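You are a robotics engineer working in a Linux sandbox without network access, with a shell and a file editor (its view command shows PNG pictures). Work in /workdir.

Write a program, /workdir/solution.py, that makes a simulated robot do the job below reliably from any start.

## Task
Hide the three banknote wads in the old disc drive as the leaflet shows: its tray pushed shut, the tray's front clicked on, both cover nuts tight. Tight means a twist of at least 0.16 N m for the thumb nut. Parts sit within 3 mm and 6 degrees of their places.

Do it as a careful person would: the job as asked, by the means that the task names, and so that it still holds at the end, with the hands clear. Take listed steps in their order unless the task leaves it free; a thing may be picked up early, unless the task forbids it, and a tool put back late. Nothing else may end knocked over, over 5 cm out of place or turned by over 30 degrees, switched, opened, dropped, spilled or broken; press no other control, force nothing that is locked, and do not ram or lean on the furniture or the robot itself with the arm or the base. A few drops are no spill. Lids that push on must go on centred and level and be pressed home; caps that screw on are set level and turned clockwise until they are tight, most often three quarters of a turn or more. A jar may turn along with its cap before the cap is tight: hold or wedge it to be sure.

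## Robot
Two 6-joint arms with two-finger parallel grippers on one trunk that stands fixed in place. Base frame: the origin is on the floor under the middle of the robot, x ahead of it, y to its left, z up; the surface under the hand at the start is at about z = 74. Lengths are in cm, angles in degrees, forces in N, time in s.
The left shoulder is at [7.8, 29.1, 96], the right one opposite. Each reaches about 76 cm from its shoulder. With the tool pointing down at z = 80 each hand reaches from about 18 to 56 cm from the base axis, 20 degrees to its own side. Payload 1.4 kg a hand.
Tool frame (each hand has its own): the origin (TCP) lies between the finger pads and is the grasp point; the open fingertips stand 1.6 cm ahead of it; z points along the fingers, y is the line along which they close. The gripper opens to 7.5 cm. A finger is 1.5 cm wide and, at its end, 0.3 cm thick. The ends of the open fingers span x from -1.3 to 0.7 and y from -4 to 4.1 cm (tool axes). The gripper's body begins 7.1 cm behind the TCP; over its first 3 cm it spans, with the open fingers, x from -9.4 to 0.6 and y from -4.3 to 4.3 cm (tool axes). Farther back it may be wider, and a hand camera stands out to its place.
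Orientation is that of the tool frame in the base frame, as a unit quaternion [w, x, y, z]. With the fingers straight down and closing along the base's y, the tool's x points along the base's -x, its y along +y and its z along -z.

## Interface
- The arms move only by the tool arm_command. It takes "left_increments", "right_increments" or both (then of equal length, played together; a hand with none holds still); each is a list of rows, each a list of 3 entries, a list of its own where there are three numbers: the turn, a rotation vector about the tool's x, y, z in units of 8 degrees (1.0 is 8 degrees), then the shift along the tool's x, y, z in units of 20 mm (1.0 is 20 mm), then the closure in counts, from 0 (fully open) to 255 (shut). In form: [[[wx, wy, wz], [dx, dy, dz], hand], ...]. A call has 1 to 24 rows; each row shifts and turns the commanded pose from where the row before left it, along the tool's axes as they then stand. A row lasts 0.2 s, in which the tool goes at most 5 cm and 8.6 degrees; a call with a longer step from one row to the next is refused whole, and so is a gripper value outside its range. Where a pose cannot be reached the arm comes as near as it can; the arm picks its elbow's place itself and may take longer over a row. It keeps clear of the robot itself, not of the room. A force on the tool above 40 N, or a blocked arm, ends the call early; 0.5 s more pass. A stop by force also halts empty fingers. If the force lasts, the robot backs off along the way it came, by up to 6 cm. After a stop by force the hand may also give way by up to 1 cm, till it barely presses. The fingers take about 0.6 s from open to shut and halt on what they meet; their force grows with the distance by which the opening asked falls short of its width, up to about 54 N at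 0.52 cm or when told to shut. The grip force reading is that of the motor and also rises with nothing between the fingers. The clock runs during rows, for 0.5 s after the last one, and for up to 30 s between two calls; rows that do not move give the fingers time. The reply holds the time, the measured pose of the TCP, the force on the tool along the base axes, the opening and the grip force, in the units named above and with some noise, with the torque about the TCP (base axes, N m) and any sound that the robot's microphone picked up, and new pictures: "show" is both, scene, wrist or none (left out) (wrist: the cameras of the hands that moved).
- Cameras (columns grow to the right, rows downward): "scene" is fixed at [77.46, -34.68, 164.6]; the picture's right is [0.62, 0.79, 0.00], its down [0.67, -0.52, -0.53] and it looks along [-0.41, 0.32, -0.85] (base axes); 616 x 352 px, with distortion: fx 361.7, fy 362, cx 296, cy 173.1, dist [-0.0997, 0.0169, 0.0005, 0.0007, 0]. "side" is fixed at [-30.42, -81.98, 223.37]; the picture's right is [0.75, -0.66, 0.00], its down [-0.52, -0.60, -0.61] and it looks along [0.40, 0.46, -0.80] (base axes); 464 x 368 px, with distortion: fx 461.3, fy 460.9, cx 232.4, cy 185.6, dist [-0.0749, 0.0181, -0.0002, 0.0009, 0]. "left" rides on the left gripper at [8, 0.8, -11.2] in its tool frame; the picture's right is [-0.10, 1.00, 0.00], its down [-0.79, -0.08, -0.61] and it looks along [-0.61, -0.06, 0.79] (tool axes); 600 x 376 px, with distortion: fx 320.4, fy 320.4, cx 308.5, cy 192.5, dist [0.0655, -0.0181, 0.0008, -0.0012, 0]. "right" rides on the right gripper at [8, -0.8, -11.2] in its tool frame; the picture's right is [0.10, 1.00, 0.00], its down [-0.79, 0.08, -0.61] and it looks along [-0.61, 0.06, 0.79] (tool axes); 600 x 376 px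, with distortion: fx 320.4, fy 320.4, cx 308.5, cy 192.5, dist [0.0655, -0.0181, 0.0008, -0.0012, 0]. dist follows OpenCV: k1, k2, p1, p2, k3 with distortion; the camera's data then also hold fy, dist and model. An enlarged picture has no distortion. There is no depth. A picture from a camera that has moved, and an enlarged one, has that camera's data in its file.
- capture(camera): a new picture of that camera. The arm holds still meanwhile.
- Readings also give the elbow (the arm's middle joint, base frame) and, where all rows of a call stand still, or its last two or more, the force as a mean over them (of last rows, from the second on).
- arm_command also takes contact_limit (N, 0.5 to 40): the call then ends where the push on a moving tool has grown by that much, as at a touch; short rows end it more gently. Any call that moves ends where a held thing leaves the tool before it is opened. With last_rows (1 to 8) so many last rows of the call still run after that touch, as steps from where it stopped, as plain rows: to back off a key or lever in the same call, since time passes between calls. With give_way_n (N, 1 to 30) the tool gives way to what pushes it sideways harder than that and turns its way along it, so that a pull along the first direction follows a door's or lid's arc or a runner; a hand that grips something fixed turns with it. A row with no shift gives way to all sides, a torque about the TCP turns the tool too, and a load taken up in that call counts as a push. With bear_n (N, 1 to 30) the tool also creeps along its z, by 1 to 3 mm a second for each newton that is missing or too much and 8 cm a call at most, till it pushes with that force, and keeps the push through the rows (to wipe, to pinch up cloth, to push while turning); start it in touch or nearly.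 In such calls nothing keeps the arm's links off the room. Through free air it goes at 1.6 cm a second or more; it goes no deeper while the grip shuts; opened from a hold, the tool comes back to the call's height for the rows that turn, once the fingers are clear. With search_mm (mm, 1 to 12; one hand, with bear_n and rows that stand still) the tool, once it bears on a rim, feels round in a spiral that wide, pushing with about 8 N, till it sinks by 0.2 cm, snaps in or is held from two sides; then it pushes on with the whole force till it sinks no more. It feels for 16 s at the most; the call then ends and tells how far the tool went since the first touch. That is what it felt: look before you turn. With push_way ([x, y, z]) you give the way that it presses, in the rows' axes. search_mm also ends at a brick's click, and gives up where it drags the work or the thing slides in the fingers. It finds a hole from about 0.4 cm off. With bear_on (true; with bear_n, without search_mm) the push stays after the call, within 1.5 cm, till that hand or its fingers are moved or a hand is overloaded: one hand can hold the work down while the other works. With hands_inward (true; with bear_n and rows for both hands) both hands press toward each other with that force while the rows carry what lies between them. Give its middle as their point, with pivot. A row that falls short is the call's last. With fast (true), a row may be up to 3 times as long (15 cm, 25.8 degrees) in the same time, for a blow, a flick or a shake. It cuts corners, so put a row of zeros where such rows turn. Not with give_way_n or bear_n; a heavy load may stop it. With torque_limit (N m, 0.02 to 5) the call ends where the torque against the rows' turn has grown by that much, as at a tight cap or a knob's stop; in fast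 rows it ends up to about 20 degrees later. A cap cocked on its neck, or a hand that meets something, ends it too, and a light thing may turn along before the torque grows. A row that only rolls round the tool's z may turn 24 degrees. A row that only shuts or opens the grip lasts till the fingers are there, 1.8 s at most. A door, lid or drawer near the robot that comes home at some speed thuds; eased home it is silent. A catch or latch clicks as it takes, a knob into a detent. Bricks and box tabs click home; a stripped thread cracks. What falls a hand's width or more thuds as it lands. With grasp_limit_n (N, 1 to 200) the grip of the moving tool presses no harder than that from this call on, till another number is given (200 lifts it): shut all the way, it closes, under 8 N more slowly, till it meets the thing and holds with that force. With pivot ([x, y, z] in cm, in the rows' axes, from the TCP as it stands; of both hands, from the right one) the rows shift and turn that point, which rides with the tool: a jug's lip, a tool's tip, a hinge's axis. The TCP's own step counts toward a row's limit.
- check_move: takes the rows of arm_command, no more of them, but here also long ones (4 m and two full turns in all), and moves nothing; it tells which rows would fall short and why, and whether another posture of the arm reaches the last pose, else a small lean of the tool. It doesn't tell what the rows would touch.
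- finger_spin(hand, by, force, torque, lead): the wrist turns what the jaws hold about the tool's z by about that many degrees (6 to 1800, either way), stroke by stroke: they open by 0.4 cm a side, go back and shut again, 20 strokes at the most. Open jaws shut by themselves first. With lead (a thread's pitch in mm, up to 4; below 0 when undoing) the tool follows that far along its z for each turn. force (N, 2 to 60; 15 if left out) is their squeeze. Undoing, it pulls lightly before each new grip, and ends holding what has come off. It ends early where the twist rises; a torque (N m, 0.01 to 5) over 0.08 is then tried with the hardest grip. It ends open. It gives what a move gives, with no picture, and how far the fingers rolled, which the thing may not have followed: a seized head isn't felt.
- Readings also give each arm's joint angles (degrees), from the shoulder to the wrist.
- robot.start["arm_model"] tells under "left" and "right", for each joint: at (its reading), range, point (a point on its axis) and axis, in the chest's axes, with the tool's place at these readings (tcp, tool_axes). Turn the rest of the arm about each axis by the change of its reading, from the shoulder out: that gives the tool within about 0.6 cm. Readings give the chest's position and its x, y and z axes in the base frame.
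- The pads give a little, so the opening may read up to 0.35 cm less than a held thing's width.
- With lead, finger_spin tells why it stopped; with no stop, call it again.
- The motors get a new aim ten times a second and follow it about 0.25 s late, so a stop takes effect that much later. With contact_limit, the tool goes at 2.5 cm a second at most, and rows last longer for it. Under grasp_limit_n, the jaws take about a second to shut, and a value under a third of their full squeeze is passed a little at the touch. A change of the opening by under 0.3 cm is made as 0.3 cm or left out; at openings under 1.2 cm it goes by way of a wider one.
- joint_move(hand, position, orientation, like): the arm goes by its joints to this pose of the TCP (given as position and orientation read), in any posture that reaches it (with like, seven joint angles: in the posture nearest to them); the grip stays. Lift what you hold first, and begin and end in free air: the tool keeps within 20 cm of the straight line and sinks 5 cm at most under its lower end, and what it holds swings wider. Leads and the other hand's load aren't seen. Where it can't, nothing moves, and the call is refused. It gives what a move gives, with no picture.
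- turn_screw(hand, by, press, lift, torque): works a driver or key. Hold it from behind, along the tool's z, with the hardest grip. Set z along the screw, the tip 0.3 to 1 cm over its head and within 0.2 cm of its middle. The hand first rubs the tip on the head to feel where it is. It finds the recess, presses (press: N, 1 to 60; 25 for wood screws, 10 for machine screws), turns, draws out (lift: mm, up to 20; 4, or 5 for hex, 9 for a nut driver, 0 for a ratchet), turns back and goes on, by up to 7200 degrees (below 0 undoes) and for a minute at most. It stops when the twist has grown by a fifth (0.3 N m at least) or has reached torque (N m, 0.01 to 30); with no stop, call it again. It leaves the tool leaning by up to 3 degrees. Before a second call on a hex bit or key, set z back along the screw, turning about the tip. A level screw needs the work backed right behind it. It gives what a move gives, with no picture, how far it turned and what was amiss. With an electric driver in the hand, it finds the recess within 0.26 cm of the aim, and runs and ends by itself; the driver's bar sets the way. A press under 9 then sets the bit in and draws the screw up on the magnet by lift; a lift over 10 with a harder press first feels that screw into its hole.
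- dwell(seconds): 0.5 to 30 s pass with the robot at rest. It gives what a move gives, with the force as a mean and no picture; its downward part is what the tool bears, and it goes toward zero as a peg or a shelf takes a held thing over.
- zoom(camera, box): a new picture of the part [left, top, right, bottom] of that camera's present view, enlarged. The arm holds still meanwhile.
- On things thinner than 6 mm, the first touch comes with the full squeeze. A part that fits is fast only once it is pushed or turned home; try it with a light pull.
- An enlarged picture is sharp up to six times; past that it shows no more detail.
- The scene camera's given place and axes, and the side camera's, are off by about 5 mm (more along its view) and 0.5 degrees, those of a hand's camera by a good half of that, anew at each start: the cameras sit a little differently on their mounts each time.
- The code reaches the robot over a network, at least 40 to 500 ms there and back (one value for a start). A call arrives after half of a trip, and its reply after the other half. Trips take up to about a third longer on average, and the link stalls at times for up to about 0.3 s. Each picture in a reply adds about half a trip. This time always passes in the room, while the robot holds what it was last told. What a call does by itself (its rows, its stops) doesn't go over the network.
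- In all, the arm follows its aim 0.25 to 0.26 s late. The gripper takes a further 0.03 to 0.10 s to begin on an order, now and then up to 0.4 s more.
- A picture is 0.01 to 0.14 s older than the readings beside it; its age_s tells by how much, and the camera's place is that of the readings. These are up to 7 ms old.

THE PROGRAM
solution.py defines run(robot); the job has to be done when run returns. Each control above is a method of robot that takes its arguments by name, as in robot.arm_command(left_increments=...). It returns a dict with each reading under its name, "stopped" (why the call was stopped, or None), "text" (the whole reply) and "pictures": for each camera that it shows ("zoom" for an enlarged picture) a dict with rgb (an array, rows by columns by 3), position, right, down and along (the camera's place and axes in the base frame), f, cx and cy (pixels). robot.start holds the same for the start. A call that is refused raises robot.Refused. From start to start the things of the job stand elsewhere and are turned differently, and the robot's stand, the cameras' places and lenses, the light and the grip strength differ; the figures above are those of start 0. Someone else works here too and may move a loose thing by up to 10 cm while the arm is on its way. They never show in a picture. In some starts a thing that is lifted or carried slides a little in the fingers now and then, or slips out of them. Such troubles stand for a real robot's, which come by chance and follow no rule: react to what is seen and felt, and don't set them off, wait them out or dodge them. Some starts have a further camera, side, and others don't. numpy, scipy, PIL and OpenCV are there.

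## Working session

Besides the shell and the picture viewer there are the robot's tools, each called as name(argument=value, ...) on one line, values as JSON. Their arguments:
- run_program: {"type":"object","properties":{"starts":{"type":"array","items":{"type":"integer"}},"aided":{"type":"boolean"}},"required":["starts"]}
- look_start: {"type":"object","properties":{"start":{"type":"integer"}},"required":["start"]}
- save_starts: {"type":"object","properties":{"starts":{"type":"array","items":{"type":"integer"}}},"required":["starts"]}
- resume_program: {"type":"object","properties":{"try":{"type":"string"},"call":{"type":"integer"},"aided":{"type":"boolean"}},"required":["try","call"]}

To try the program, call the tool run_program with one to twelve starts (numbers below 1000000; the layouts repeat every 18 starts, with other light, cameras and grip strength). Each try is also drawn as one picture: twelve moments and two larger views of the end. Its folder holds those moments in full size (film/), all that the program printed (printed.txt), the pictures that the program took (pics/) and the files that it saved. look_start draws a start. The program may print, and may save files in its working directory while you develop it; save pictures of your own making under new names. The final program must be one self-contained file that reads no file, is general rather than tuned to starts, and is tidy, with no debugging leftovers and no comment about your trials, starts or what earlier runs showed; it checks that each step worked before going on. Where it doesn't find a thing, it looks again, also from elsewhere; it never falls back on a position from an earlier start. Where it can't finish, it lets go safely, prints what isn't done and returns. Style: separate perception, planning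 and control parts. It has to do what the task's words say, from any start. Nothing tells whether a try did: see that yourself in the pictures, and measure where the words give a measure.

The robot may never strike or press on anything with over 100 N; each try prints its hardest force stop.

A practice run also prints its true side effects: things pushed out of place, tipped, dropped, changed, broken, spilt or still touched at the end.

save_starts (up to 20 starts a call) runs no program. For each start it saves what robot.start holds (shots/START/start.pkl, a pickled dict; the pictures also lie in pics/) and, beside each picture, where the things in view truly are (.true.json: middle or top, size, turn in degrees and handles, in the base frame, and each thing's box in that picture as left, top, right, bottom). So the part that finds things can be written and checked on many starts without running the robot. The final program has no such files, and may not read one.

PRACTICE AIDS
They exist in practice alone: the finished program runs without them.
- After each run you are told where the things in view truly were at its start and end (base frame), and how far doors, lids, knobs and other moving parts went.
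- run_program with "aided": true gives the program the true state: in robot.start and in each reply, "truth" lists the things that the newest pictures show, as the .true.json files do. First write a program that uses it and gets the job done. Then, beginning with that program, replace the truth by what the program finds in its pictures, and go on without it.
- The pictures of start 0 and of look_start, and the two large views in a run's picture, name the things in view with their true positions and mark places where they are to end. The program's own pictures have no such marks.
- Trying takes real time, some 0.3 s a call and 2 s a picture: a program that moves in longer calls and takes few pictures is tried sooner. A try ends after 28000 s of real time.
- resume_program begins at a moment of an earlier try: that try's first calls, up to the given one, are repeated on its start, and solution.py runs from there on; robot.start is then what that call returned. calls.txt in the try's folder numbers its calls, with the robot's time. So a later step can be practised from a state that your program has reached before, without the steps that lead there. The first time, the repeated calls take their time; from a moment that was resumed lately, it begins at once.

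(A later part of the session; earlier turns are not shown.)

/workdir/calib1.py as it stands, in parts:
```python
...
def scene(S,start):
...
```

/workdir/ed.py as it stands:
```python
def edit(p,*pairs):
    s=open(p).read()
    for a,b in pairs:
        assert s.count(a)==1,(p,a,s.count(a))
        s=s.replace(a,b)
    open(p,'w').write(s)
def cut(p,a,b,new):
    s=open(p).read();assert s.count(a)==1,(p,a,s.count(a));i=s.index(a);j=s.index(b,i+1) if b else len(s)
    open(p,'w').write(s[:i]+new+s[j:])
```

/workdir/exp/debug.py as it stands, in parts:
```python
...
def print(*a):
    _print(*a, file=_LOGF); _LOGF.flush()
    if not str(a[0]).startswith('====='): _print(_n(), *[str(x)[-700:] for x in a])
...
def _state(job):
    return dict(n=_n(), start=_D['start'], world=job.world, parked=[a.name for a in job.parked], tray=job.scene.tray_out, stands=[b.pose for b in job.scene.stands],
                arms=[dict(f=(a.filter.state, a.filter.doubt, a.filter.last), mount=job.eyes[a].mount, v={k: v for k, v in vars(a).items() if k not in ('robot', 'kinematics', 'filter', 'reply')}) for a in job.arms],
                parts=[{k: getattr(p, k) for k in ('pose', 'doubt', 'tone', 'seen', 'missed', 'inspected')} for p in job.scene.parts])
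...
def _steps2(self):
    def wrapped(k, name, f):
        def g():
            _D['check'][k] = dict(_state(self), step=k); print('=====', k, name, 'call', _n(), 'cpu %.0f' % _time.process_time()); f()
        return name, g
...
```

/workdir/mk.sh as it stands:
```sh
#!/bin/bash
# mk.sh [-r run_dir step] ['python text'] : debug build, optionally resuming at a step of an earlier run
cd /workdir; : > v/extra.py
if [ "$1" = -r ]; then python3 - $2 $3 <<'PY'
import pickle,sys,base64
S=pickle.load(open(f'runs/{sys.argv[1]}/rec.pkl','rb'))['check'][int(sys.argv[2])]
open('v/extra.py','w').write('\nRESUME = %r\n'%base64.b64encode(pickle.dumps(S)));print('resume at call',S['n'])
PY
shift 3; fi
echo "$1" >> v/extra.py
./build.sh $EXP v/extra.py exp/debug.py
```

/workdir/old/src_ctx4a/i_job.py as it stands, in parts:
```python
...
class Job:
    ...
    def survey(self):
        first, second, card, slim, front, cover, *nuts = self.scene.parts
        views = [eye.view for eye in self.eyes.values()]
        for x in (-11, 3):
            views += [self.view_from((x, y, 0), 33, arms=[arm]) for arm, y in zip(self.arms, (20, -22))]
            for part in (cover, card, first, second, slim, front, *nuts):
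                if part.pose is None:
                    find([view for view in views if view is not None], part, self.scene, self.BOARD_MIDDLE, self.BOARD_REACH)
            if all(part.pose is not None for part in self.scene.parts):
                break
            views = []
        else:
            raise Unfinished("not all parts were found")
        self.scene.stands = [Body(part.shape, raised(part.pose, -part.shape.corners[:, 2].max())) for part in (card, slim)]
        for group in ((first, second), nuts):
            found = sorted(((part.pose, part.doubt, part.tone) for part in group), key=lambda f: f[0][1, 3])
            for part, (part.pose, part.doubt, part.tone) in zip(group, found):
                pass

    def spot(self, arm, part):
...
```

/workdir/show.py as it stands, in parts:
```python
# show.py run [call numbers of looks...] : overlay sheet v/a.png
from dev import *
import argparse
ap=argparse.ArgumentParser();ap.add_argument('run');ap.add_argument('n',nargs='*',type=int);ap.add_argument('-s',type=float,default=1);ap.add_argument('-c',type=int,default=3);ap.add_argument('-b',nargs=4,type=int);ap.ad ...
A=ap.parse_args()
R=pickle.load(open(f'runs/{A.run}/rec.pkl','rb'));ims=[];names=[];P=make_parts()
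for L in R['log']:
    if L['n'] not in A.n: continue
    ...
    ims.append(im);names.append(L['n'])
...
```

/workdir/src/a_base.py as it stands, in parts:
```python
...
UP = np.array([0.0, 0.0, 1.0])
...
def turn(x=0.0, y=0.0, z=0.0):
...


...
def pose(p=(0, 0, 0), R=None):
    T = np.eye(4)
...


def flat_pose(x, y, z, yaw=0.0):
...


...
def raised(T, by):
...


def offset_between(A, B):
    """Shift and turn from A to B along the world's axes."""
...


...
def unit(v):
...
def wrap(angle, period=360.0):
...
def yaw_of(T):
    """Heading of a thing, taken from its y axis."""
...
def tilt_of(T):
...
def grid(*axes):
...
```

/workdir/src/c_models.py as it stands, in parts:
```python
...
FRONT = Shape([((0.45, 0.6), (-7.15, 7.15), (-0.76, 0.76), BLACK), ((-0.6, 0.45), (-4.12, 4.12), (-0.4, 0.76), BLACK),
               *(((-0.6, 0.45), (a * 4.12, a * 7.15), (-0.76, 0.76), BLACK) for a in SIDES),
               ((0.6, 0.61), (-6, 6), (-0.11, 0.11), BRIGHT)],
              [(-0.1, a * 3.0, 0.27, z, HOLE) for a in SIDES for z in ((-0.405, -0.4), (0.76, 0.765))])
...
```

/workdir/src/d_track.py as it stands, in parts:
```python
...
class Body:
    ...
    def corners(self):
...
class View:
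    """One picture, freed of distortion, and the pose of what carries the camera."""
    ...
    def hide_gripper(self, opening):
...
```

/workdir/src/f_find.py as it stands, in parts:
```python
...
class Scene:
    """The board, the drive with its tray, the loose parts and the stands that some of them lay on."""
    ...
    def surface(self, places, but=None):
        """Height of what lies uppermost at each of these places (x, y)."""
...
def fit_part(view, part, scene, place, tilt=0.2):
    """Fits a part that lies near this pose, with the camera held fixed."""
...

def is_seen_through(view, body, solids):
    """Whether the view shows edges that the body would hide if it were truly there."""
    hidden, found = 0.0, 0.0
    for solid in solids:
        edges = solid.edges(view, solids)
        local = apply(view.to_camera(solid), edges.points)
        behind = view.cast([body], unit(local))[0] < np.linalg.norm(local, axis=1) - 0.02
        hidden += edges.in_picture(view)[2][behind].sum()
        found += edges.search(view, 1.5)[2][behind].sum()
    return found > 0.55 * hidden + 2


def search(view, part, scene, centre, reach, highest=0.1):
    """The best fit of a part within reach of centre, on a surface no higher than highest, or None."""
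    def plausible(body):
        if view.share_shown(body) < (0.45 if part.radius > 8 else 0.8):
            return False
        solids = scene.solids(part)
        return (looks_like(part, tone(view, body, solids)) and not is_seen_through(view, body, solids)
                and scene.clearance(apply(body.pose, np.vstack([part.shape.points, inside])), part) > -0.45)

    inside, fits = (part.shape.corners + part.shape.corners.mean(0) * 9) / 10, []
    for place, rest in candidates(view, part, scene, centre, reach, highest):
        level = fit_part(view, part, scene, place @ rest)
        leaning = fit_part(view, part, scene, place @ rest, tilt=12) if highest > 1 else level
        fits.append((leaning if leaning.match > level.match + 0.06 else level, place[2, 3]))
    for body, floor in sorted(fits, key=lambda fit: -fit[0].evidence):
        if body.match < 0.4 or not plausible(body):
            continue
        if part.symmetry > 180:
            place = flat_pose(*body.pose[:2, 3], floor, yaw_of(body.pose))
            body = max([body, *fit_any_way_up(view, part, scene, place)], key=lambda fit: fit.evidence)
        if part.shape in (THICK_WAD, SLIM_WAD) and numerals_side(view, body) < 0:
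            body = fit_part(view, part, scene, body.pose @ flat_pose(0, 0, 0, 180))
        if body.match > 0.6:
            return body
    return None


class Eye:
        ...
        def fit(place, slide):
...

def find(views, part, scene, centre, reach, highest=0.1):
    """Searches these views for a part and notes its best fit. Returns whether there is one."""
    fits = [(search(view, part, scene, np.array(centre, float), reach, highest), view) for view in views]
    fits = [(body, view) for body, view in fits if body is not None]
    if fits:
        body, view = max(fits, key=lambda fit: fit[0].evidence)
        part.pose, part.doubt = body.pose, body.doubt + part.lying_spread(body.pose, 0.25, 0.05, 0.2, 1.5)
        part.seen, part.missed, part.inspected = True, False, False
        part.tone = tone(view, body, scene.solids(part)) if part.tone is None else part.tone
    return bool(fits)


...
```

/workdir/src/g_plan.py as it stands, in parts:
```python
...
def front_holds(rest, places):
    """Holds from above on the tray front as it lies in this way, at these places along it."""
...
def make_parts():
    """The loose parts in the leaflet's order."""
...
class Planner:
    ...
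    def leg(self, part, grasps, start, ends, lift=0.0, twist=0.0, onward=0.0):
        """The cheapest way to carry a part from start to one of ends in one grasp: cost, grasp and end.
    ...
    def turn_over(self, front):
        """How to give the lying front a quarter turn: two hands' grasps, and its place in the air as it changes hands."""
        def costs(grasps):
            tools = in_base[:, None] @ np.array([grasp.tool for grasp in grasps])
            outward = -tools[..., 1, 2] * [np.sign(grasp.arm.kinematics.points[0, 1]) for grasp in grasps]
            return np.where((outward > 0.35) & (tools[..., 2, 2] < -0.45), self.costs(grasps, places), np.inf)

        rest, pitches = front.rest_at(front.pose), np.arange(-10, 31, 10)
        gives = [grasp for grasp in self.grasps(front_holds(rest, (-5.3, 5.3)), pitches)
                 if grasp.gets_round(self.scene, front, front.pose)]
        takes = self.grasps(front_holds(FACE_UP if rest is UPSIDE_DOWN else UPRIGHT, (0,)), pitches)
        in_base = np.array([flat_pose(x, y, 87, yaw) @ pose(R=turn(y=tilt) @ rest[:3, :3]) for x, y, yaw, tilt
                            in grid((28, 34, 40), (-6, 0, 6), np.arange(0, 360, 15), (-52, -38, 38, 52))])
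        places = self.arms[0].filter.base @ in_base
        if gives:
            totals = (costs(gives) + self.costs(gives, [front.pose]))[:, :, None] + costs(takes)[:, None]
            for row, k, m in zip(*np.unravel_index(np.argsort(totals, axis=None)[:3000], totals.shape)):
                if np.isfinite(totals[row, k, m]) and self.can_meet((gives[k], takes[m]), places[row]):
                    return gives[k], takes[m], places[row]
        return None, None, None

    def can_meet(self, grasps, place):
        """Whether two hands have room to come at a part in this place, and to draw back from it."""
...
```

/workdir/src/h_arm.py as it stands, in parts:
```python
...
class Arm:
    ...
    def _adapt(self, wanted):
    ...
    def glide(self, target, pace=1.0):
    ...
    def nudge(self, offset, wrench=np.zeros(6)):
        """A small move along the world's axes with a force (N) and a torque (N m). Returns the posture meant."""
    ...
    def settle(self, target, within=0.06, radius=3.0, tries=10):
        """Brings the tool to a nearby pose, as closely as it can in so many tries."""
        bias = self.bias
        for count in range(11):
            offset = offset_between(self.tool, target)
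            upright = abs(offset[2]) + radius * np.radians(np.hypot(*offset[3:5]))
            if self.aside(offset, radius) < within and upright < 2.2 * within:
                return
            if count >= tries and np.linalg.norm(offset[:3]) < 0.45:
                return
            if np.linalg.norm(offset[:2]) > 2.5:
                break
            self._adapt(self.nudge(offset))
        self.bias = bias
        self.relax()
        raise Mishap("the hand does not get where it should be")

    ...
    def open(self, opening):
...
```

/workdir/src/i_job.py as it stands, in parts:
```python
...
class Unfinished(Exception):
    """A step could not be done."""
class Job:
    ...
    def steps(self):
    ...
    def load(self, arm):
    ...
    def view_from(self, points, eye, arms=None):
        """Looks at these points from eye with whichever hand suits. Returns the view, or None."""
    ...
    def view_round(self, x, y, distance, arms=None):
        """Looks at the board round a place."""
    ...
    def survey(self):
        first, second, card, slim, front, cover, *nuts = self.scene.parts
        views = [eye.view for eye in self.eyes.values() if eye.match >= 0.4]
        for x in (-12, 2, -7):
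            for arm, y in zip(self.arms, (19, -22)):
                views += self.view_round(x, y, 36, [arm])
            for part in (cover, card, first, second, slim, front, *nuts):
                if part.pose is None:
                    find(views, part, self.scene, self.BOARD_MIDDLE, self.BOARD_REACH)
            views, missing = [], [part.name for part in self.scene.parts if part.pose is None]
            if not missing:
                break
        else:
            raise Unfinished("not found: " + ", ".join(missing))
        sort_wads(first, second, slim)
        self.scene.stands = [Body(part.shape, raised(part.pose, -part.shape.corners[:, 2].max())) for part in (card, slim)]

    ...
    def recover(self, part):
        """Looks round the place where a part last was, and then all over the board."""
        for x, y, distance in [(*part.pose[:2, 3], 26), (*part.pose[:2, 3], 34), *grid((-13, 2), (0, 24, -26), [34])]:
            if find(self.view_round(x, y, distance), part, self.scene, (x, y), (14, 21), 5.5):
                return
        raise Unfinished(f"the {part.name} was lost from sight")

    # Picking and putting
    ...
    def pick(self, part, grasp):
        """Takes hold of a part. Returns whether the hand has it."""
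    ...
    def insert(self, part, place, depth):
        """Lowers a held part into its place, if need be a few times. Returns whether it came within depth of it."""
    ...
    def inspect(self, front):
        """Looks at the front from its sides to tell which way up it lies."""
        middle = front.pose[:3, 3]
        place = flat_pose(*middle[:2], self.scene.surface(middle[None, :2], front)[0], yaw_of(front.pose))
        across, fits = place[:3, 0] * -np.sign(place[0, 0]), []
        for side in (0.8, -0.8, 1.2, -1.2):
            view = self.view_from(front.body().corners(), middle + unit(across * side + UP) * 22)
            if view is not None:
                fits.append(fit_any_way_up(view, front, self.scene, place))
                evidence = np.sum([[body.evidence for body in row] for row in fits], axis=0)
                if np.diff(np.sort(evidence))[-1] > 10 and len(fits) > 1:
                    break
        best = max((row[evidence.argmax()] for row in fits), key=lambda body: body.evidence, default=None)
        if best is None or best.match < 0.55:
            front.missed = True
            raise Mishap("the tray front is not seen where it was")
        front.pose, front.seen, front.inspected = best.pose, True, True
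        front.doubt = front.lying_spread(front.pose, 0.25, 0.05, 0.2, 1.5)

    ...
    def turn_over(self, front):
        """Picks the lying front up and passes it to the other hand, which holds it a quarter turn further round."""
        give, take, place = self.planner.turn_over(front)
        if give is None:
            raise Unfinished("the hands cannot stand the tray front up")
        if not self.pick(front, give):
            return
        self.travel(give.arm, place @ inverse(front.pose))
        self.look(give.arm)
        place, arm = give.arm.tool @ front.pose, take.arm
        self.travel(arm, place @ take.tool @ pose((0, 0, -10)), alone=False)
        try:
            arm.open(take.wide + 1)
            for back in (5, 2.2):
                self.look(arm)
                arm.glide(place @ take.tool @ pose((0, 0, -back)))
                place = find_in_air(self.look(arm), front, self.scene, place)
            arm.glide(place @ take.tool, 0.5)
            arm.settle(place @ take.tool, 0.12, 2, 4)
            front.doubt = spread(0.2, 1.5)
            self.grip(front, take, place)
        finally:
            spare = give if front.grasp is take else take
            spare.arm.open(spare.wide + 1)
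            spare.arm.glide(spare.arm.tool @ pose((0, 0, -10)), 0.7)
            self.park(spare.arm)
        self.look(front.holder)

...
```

View /workdir/v/a.png

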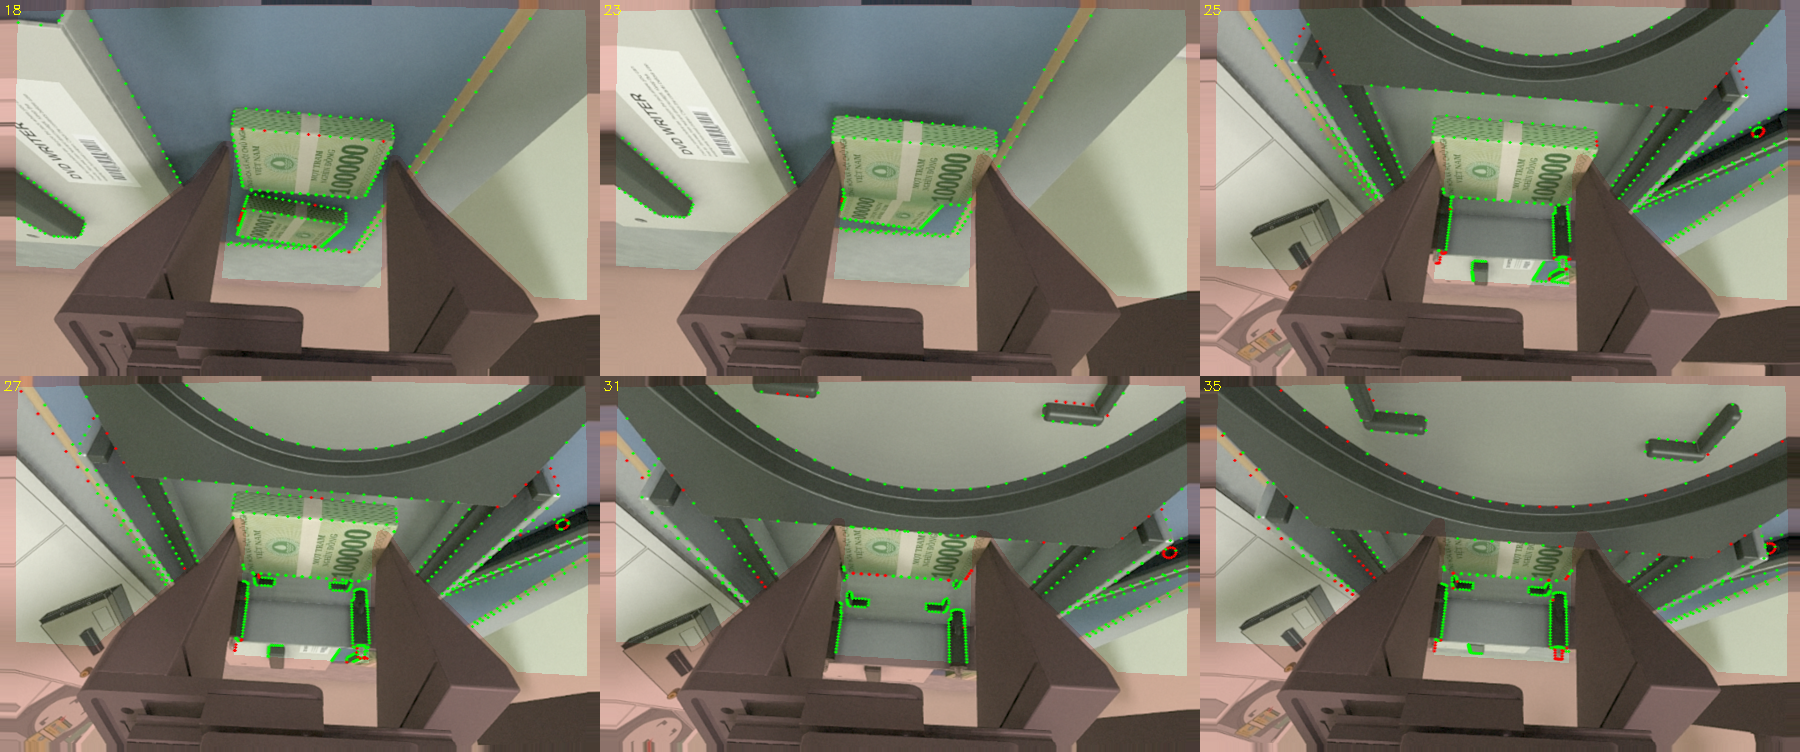

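```bash
cd /workdir && sed -n 1,19p runs/029_start1/log.txt | cut -c1-230; grep -o "front:[0-9./]*" runs/029_start1/log.txt | tr '\n' ' '; OMP_NUM_THREADS=1 python3 show.py 029_start1 2 4 257 262 266 -c 3 -s 1
```

```text
   0  look left 0.77 [ 0.07 -0.41 -0.26  1.14 -1.04 -0.4 ] 
   0  look right 0.85 [ 0.2  -0.36 -0.13 -0.53 -1.89  3.03] 
===== 0 finding the parts call 0 cpu 5
   0  survey 
   0    view_from [[-18.   1.   0.] [-18.  37.   0.] [ -6.   1.   0.] [ -6.  37.   0.]] [-25.37  19.    33.43] (left)
   2      look left 0.70 [ 0.01  0.03 -0.01  0.08 -0.02  0.15] 
   2    view_from  -> View (2) 
   2    view_from [[-18. -40.   0.] [-18.  -4.   0.] [ -6. -40.   0.] [ -6.  -4.   0.]] [-25.37 -22.    33.43] (right)
   4      look right 0.73 [-0.02  0.02  0.06  0.02 -0.28  0.22] 
   4    view_from  -> View (2) 
   4    find (View View View View) cover Scene (-3.50 -3) (20 42) -> True (0) ('[2.01 25.15 -0.00 y-0.1 t0.0]', array([ 0.25, -0.23], dtype=float32))
   4    find (View View View View) circuit card Scene (-3.50 -3) (20 42) -> True (0) ('[4.06 -33.59 0.60 y0.1 t0.0]', array([-0.44, -0.55], dtype=float32))
   4    find (View View View View) thick wad Scene (-3.50 -3) (20 42) -> True (0) ('[-12.72 21.55 -0.00 y-0.0 t0.0]', array([ 0.12, -0.53], dtype=float32))
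   4    find (View View View View) thick wad Scene (-3.50 -3) (20 42) -> True (0) ('[-12.72 30.54 -0.00 y-0.0 t0.0]', array([ 0.11, -0.55], dtype=float32))
   4    find (View View View View) slim wad Scene (-3.50 -3) (20 42) -> True (0) ('[-11.01 -33.06 0.64 y-0.0 t0.0]', array([ 0.23, -0.5 ], dtype=float32))
   4    find (View View View View) tray front Scene (-3.50 -3) (20 42) -> True (0) ('[-11.05 -3.69 0.60 y59.6 t90.0]', array([ 0.09, -0.28], dtype=float32))
   4    find (View View View View) thumb nut Scene (-3.50 -3) (20 42) -> True (0) ('[-14.05 -13.49 -0.00 y0.0 t0.0]', array([ 0.4 , -1.53], dtype=float32))
   4    find (View View View View) thumb nut Scene (-3.50 -3) (20 42) -> True (0) ('[-14.05 -19.51 -0.00 y-0.0 t0.0]', array([ 0.41, -1.47], dtype=float32))
===== 1 first thick wad into its pocket call 4 cpu 53
front:0.05/4 front:0.09/4 front:0.05/5 front:0.11/6 front:0.15/6 front:0.08/4 front:0.55/67 front:0.55/68 front:0.62/57 front:0.51/69 front:0.08/6 front:0.08/7 front:0.07/10 front:0.00/9 front:0.00/9 front:0.00/6 front:0.57/103 front:0.46/86 front:0.51/100 
```

View /workdir/v/a.png

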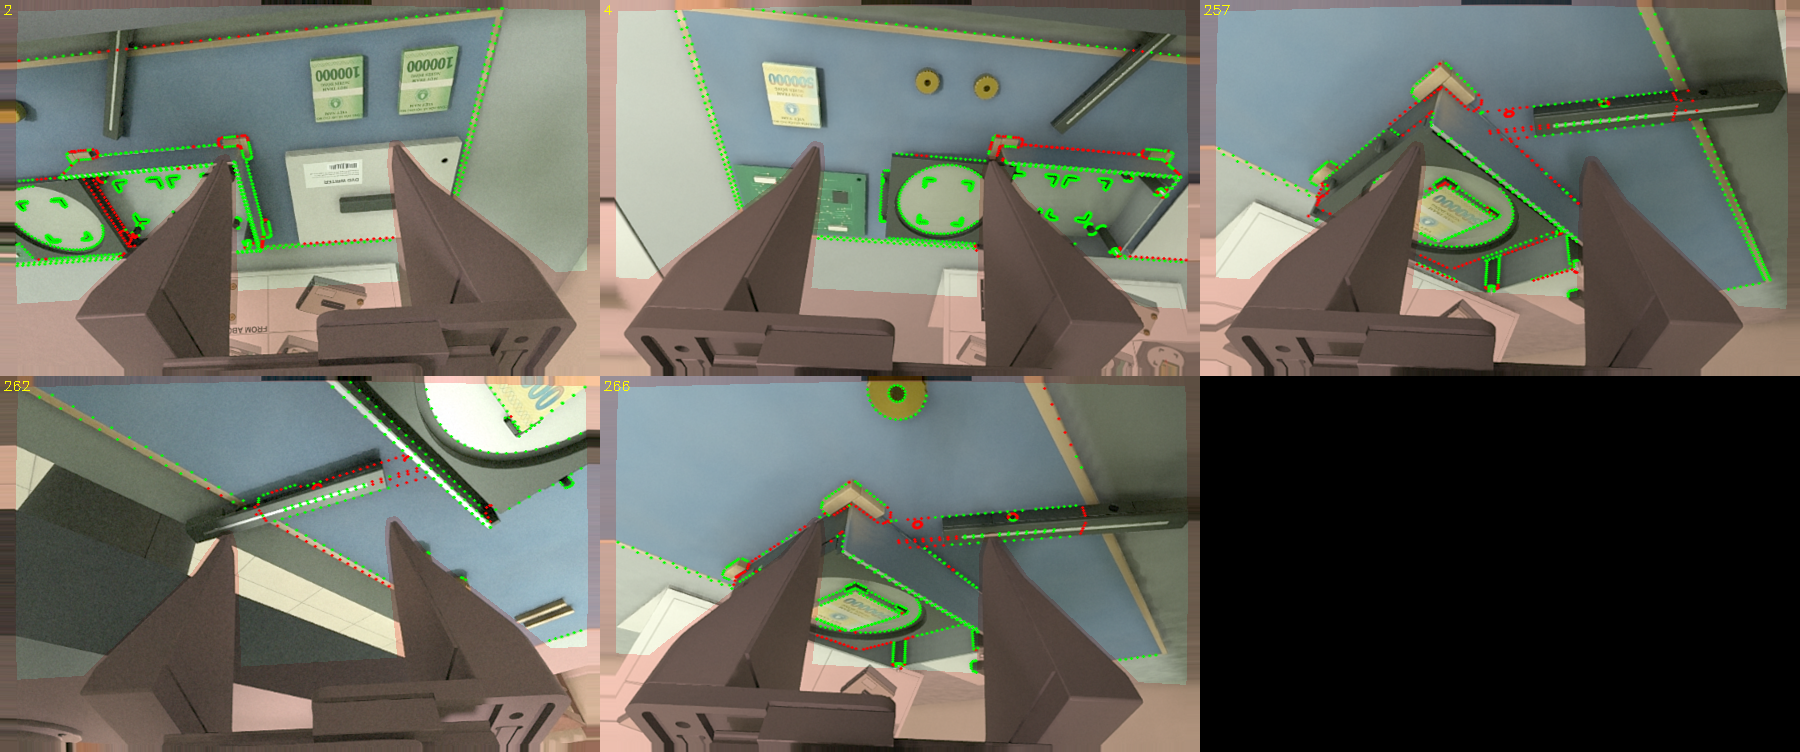

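```bash
cd /workdir && cat > v/e1.py <<'EOF'
import sys; sys.path.insert(0,'/workdir')
from ed import *
edit('src/f_find.py',
('''def is_seen_through(''','''def fit_lengthwise(view, part, scene, place):
    """The best fit of a long part that may lie some way off this pose along its length."""
    return max((fit_part(view, part, scene, place @ pose((0, along, 0))) for along in steps(7, 1)),
               key=lambda body: body.evidence)


def is_seen_through('''),
('(0.45 if part.radius > 8 else 0.8)','(0.45 if part.radius > 7 else 0.8)'),
('''        if part.symmetry > 180:
''','''        if part.shape is FRONT and tilt_of(body.pose) % 90 < 2:
            body = fit_lengthwise(view, part, scene, body.pose)
        if part.symmetry > 180:
'''.replace(' and tilt_of(body.pose) % 90 < 2','')))
edit('src/i_job.py',
('''        middle = front.pose[:3, 3]
        place = flat_pose(*middle[:2], self.scene.surface(middle[None, :2], front)[0], yaw_of(front.pose))
        across, fits = place[:3, 0] * -np.sign(place[0, 0]), []
        for side in (0.8, -0.8, 1.2, -1.2):
            view = self.view_from(front.body().corners(), middle + unit(across * side + UP) * 22)
            if view is not None:
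                fits.append''','''        across, fits = turn(z=wrap(yaw_of(front.pose), 180)) @ (-1, 0, 0), []
        for side in (0.8, -0.8, 1.2, -1.2):
            view = self.view_from(front.body().corners(), front.pose[:3, 3] + unit(across * side + UP) * 22)
            if view is not None:
                front.pose = fit_lengthwise(view, front, self.scene, front.pose).pose
                middle = front.pose[:2, 3]
                place = flat_pose(*middle, self.scene.surface(middle[None], front)[0], yaw_of(front.pose))
                fits.append'''),
('''        if not self.pick(front, give):
            return
''','''        if not self.pick(front, give) or take is None:
            return
'''))
edit('src/g_plan.py',
('''                    return gives[k], takes[m], places[row]
        return None, None, None
''','''                    return gives[k], takes[m], places[row]
        grasps = self.grasps(front_holds(rest, (0, -2.7, 2.7, -5.3, 5.3)))
        return self.leg(front, grasps, front.pose, [raised(front.pose, 5)])[1], None, None
'''),
('''two hands' grasps, and its place in the air as it changes hands."""
''','''two hands' grasps, and its place in the air as it changes hands.

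        Where it lies too awkwardly for that, only a grasp to lay it elsewhere is returned.
        """
'''))
edit('src/h_arm.py',
('''        bias = self.bias
        for count in range(11):''','''        if np.linalg.norm(offset_between(self.tool, target)[:2]) > 2:
            self.glide(target, 0.5)
        bias = self.bias
        for count in range(11):'''),
('''                break
            self._adapt(self.nudge(offset))''','''                break
            offset[2] = max(offset[2], 0.7 * offset[2] - 0.15)
            self._adapt(self.nudge(offset))'''))
edit('exp/debug.py',("_D['check'][k] = dict(_state(self), step=k);","_D['check'].setdefault(k, dict(_state(self), step=k));"))
EOF
python3 v/e1.py && cat > t_refind.py <<'EOF'
# t_refind.py run part_index n... : rerun find on the looks n of a run
from dev import *
R=pickle.load(open(f'runs/{sys.argv[1]}/rec.pkl','rb'));S=Scene(make_parts());part=S.parts[int(sys.argv[2])]
for L in R['log']:
    if L['n'] not in map(int,sys.argv[3:]): continue
    pic=(R['calls'][L['k']][2] if L['k']>=0 else R['start'])['pictures'][L['arm']]
    v=View(pic,L['carrier'],L['mount']);v.hide_gripper(L['opening']);S.tray_out=L['tray']
    for i,T,h,m,s in L['notes']:
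        if S.parts[i] is not part and not h: S.parts[i].pose=T
    t=time.time();b=search(v,part,S,np.array((-3.5,-3.)),(20,42),5.5)
    print(L['n'],L['arm'],None if b is None else (b.pose[:3,3],round(yaw_of(b.pose)),round(tilt_of(b.pose)),round(b.match,2),round(b.evidence,1)),round(time.time()-t))
EOF
export OMP_NUM_THREADS=1; python3 t_refind.py 029_start1 4 0 2 4 257 262 & python3 t_refind.py 028_start4 4 340 343 345 349 351; wait
```

```text
340 left (array([ 8.57, -2.92,  2.76]), -178, 0, np.float64(0.8), np.float64(13.6)) 2
343 left None 1
345 left None 2
349 left (array([ 5.49, -0.22,  4.4 ]), 0, 0, np.float64(0.68), np.float64(12.0)) 2
351 left None 2
0 left (array([ 1.78, -9.17,  2.6 ]), 90, 90, np.float64(0.63), np.float64(7.2)) 4
0 right None 3
2 left (array([-19.4 ,  -0.52,  -0.2 ]), 0, 90, np.float64(0.7), np.float64(17.5)) 3
4 right (array([-16.15,  -0.7 ,   0.6 ]), 60, 90, np.float64(0.81), np.float64(37.7)) 4
257 right (array([-16.14,  -0.79,   0.61]), 60, 90, np.float64(0.88), np.float64(53.6)) 3
262 left None 2
```

```bash
cd /workdir && cat > t_evid.py <<'EOF'
from dev import *
for run in sys.argv[1:]:
    R=pickle.load(open(f'runs/{run}/rec.pkl','rb'));S=Scene(make_parts());V=[]
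    for L in R['log']:
        if L['n']>4: break
        pic=(R['calls'][L['k']][2] if L['k']>=0 else R['start'])['pictures'][L['arm']]
        v=View(pic,L['carrier'],L['mount']);v.hide_gripper(L['opening']);V.append(v)
    o=[]
    for i in (5,2,0,1,3,4,6,7):
        p=S.parts[i];F=[search(v,p,S,np.array((-3.5,-3.)),(20,42)) for v in V];F=sorted([b for b in F if b],key=lambda b:-b.evidence)
        if F: p.pose=F[0].pose
        o.append(p.name.split()[-1]+' '+'/'.join(f"{b.evidence:.0f}{'' if np.linalg.norm((b.pose-F[0].pose)[:2,3])<1 else '?'}" for b in F))
    print(run,' | '.join(o),flush=True)
EOF
export OMP_NUM_THREADS=1; python3 t_evid.py 029_start1 029_start10 029_start4 028_start11 & python3 t_evid.py 029_start12 029_start13 029_start2; wait
```

```text
029_start1 cover 55/45 | card 44/10 | wad 31/17? | wad 22/17? | wad 26 | front 38/13? | nut 6/6 | nut 5
029_start12 cover 43/42 | card 32/10 | wad 39/34/17? | wad 30/26/17? | wad 26 | front 28/26/21/20 | nut 6 | nut 5
029_start13 cover 47/20 | card 11/10 | wad 37/34/18? | wad 32/30/18? | wad 26 | front 25/25/24 | nut 6/6?/5? | nut 6/5/4
029_start10 cover 45/21 | card 9 | wad 32/28/27?/17? | wad 27/24/17?/14? | wad 26/17 | front 26/26/12? | nut 5/4?/4? | nut 5/4/4
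029_start4 cover 45/23 | card  | wad 25/25/18? | wad 25/22/18? | wad 24/17 | front 22/11?/7? | nut 5/4? | nut 4/4
029_start2 cover 45/33/31 | card 16/13 | wad 31/27?/16?/14? | wad 30/27/16?/14? | wad 25/20 | front 27/26/25/23 | nut 5/4/3 | nut 4/4/3
028_start11 cover 46/45 | card 24/10 | wad 38/29/17? | wad 31/28/17? | wad 26 | front 28/26/19/19 | nut 6/5 | nut 5/4
```

```bash
cd /workdir && cat > v/e1.py <<'EOF'
import sys; sys.path.insert(0,'/workdir')
from ed import *
edit('src/f_find.py',
('''def find(views, part, scene, centre, reach, highest=0.1):
    """Searches these views for a part and notes its best fit. Returns whether there is one."""
''','''def find(views, part, scene, centre, reach, highest=0.1, wary=True):
    """Searches these views for a part and notes its best fit. Returns whether there is one.

    Any dark gap looks a little like the black front, so a wary search asks for more evidence of it.
    """
'''),
('''for body, view in fits if body is not None]''','''for body, view in fits if body is not None and body.evidence > 20 * (wary and part.shape is FRONT)]'''))
edit('src/i_job.py',
('''find(views, part, self.scene, self.BOARD_MIDDLE, self.BOARD_REACH)''','''find(views, part, self.scene, self.BOARD_MIDDLE, self.BOARD_REACH, wary=not last)'''),
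('''        for x in (-12, 2, -7):''','''        for x, last in ((-12, False), (2, False), (-9, True)):'''),
('''        for x, y, distance in [(*part.pose[:2, 3], 26), (*part.pose[:2, 3], 34), *grid((-13, 2), (0, 24, -26), [34])]:
            if find(self.view_round(x, y, distance), part, self.scene, (x, y), (14, 21), 5.5):
                return
        raise Unfinished(f"the {part.name} was lost from sight")
''','''        views = []
        for x, y, distance in [(*part.pose[:2, 3], 26), (*part.pose[:2, 3], 34), *grid((-13, 2), (0, 24, -26), [34])]:
            new = self.view_round(x, y, distance)
            if find(new, part, self.scene, (x, y), (14, 21), 5.5):
                return
            views += new
        if not find(views, part, self.scene, self.BOARD_MIDDLE, self.BOARD_REACH, 5.5, wary=False):
            raise Unfinished(f"the {part.name} was lost from sight")
'''))
EOF
python3 v/e1.py && ./mk.sh
```

```text
2220 solution.py
```

run_program(starts=[37,46,40,49])

```text
start 37: the program ran to its end; ended at 1503 s after 784 calls; force stops 0; side effects: none; picture: runs/030_start37/film.png
truly, at the start (base frame, cm): green banknote wad middle [25.6, 23.5, 75.3], turned -90.0 degrees; green banknote wad middle [25.6, 14.5, 75.3], turned -90.0 degrees; dummy circuit card middle [42.3, -40.5, 76.1], turned -90.0 degrees; slim banknote wad middle [27.3, -40.0, 75.8], turned -90.0 degrees; drive cover middle [40.3, 18.1, 76.1], turned -90.0 degrees; tray front middle [22.2, -7.7, 75.4], turned 70.0 degrees; thumb nut middle [24.3, -20.5, 75.5], turned -90.0 degrees; thumb nut middle [24.3, -26.5, 75.5], turned -90.0 degrees; old disc drive middle [38.3, -7.0, 77.3], turned -90.0 degrees; old drive tray middle [38.3, -22.8,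 78.0], slid to 12.5 (shut 0.0, open 12.5); blue parts board middle [34.8, -10.0, 74.8], turned -90.0 degrees; disc drive leaflet middle [65.4, 1.6, 87.3], turned -90.0 degrees
truly, at the end (base frame, cm): green banknote wad middle [38.2, -4.4, 75.6], turned -90.0 degrees; green banknote wad middle [38.3, -11.3, 75.6], turned -90.0 degrees; dummy circuit card middle [38.3, -7.5, 76.9], turned -90.0 degrees; slim banknote wad middle [38.3, -10.1, 78.1], turned -90.0 degrees; drive cover middle [38.3, -6.7, 79.1], turned -90.0 degrees; tray front middle [38.2, -17.6, 78.3], turned -90.0 degrees; thumb nut middle [33.1, 1.8, 79.9], turned -139.0 degrees; thumb nut middle [43.5, 1.7, 79.9], turned 61.0 degrees; old drive tray middle [38.3, -10.2, 78.0], slid to 0.0 (shut 0.0, open 12.5); blue parts board middle [34.8, -10.0, 74.8], turned -90.0 degrees; old disc drive middle [38.3, -6.9, 77.3], turned -90.0 degrees
truly, parts that move: old drive tray slides from 0 (shut) to 125 (open) mm: 125 at the start, -0 to 125 on the way, 0 at the end
346 snap
784 end 784 cpu 98

start 46: the program ran to its end; ended at 1565 s after 1012 calls; force stops 0; side effects: none; picture: runs/030_start46/film.png
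truly, at the start (base frame, cm): green banknote wad middle [41.3, 22.7, 75.3], turned 77.0 degrees; green banknote wad middle [40.6, 14.5, 75.3], turned -90.0 degrees; dummy circuit card middle [57.3, -40.5, 76.1], turned -90.0 degrees; slim banknote wad middle [42.3, -40.0, 75.8], turned -90.0 degrees; drive cover middle [55.3, 18.1, 76.1], turned -90.0 degrees; tray front middle [40.6, -8.1, 75.4], turned -25.0 degrees; thumb nut middle [40.5, -22.0, 75.5], turned 178.0 degrees; thumb nut middle [39.3, -26.5, 75.5], turned -90.0 degrees; old drive tray middle [53.3, -22.8, 78.0], slid to 12.5 (shut 0.0, open 12.5); blue parts board middle [49.8, -10.0, 74.8], turned -90.0 degrees; old disc drive middle [53.3, -7.0, 77.3], turned -90.0 degrees
truly, at the end (base frame, cm): green banknote wad middle [53.4, -4.3, 75.6], turned -90.0 degrees; green banknote wad middle [53.4, -11.3, 75.6], turned -90.0 degrees; dummy circuit card middle [53.5, -7.4, 76.9], turned -90.0 degrees; slim banknote wad middle [53.5, -9.9, 78.1], turned -90.0 degrees; drive cover middle [53.5, -6.7, 79.1], turned -90.0 degrees; tray front middle [53.4, -17.6, 78.3], turned -90.0 degrees; thumb nut middle [48.3, 1.8, 79.9], turned 115.0 degrees; thumb nut middle [58.7, 1.8, 79.9], turned -111.0 degrees
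truly, parts that move: old drive tray slides from 0 (shut) to 125 (open) mm: 125 at the start, -0 to 125 on the way, 0 at the end
360 snap
1012 end 1012 cpu 114

start 40: the program ran to its end; ended at 1284 s after 828 calls; force stops 0; side effects: none; picture: runs/030_start40/film.png
truly, at the start (base frame, cm): green banknote wad middle [40.6, 38.5, 75.3], turned -90.0 degrees; green banknote wad middle [40.0, 31.1, 75.3], turned 83.0 degrees; dummy circuit card middle [57.3, -25.5, 76.1], turned -90.0 degrees; slim banknote wad middle [42.3, -25.0, 75.8], turned -90.0 degrees; drive cover middle [55.3, 33.1, 76.1], turned -90.0 degrees; tray front middle [39.2, 8.0, 75.6], turned 180.0 degrees; thumb nut middle [38.3, -4.0, 75.5], turned 31.0 degrees; thumb nut middle [37.6, -10.7, 75.5], turned -14.0 degrees; old drive tray middle [53.3, -7.8, 78.0], slid to 12.5 (shut 0.0, open 12.5); old disc drive middle [53.3, 8.0, 77.3], turned -90.0 degrees; blue parts board middle [49.8, 5.0, 74.8], turned -90.0 degrees
truly, at the end (base frame, cm): green banknote wad middle [53.3, 10.6, 75.6], turned -90.0 degrees; dummy circuit card middle [53.3, 7.5, 76.9], turned -90.0 degrees; slim banknote wad middle [53.2, 4.9, 78.1], turned -90.0 degrees; drive cover middle [53.3, 8.1, 79.1], turned -90.0 degrees; tray front middle [53.3, -2.7, 78.3], turned -90.0 degrees; thumb nut middle [48.1, 16.7, 79.9], turned 65.0 degrees; thumb nut middle [58.5, 16.7, 79.9], turned 61.0 degrees
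truly, parts that move: old drive tray slides from 0 (shut) to 125 (open) mm: 125 at the start, -0 to 125 on the way, 0 at the end
369 snap
828 end 828 cpu 96

start 49: the program ran to its end; ended at 605 s after 477 calls; force stops 1, the hardest at 45 N; side effects: none; picture: runs/030_start49/film.png
truly, at the start (base frame, cm): green banknote wad middle [38.7, 35.1, 75.3], turned 30.0 degrees; green banknote wad middle [38.8, 23.1, 75.3], turned -10.0 degrees; dummy circuit card middle [57.3, -30.5, 76.1], turned -90.0 degrees; slim banknote wad middle [42.3, -30.0, 75.8], turned -90.0 degrees; drive cover middle [55.3, 28.1, 76.1], turned -90.0 degrees; tray front middle [39.2, 3.0, 75.6], turned 180.0 degrees; thumb nut middle [39.3, -10.5, 75.5], turned -90.0 degrees; thumb nut middle [37.8, -18.1, 75.5], turned 55.0 degrees; old drive tray middle [53.3, -12.8, 78.0], slid to 12.5 (shut 0.0, open 12.5); blue parts board middle [49.8, 0.0, 74.8], turned -90.0 degrees; old disc drive middle [53.3, 3.0, 77.3], turned -90.0 degrees
truly, at the end (base frame, cm): green banknote wad middle [53.3, 5.7, 75.6], turned -90.0 degrees; green banknote wad middle [53.3, -1.4, 75.6], turned -90.0 degrees; dummy circuit card middle [53.4, 2.5, 76.9], turned -90.0 degrees; slim banknote wad middle [58.0, -13.7, 75.1], turned -89.0 degrees; drive cover middle [55.3, 28.1, 76.1], turned -90.0 degrees; tray front middle [39.2, 3.0, 75.6], turned -180.0 degrees; thumb nut middle [39.3, -10.5, 75.5], turned -90.0 degrees; thumb nut middle [37.8, -18.1, 75.5], turned 55.0 degrees
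truly, parts that move: old drive tray slides from 0 (shut) to 125 (open) mm: 125 at the start, -0 to 125 on the way, 0 at the end
273 Starting over: the hand does not get where it should be
319 Starting over: the hand does not get where it should be
336 Starting over: the hand does not get where it should be
352 Starting over: the hand does not get where it should be
368 Starting over: the hand does not get where it should be
374 Starting over: the hand does not get where it should be
380 Starting over: stopped in row 8 (right hand): the force on the tool passed its limit at 45 N (the readings are from after the stop); the commanded pose is now the measured one
404 Starting over: the drive is not seen where it should be
440 Starting over: the hand does not get where it should be
440 Stopped: it went wrong again and again. Not done: slim wad into the tray; tray front clicked on; cover on; first nut tight; second nut tight
442 Starting over: the drive is not seen where it should be
477 end 477 cpu 89
```

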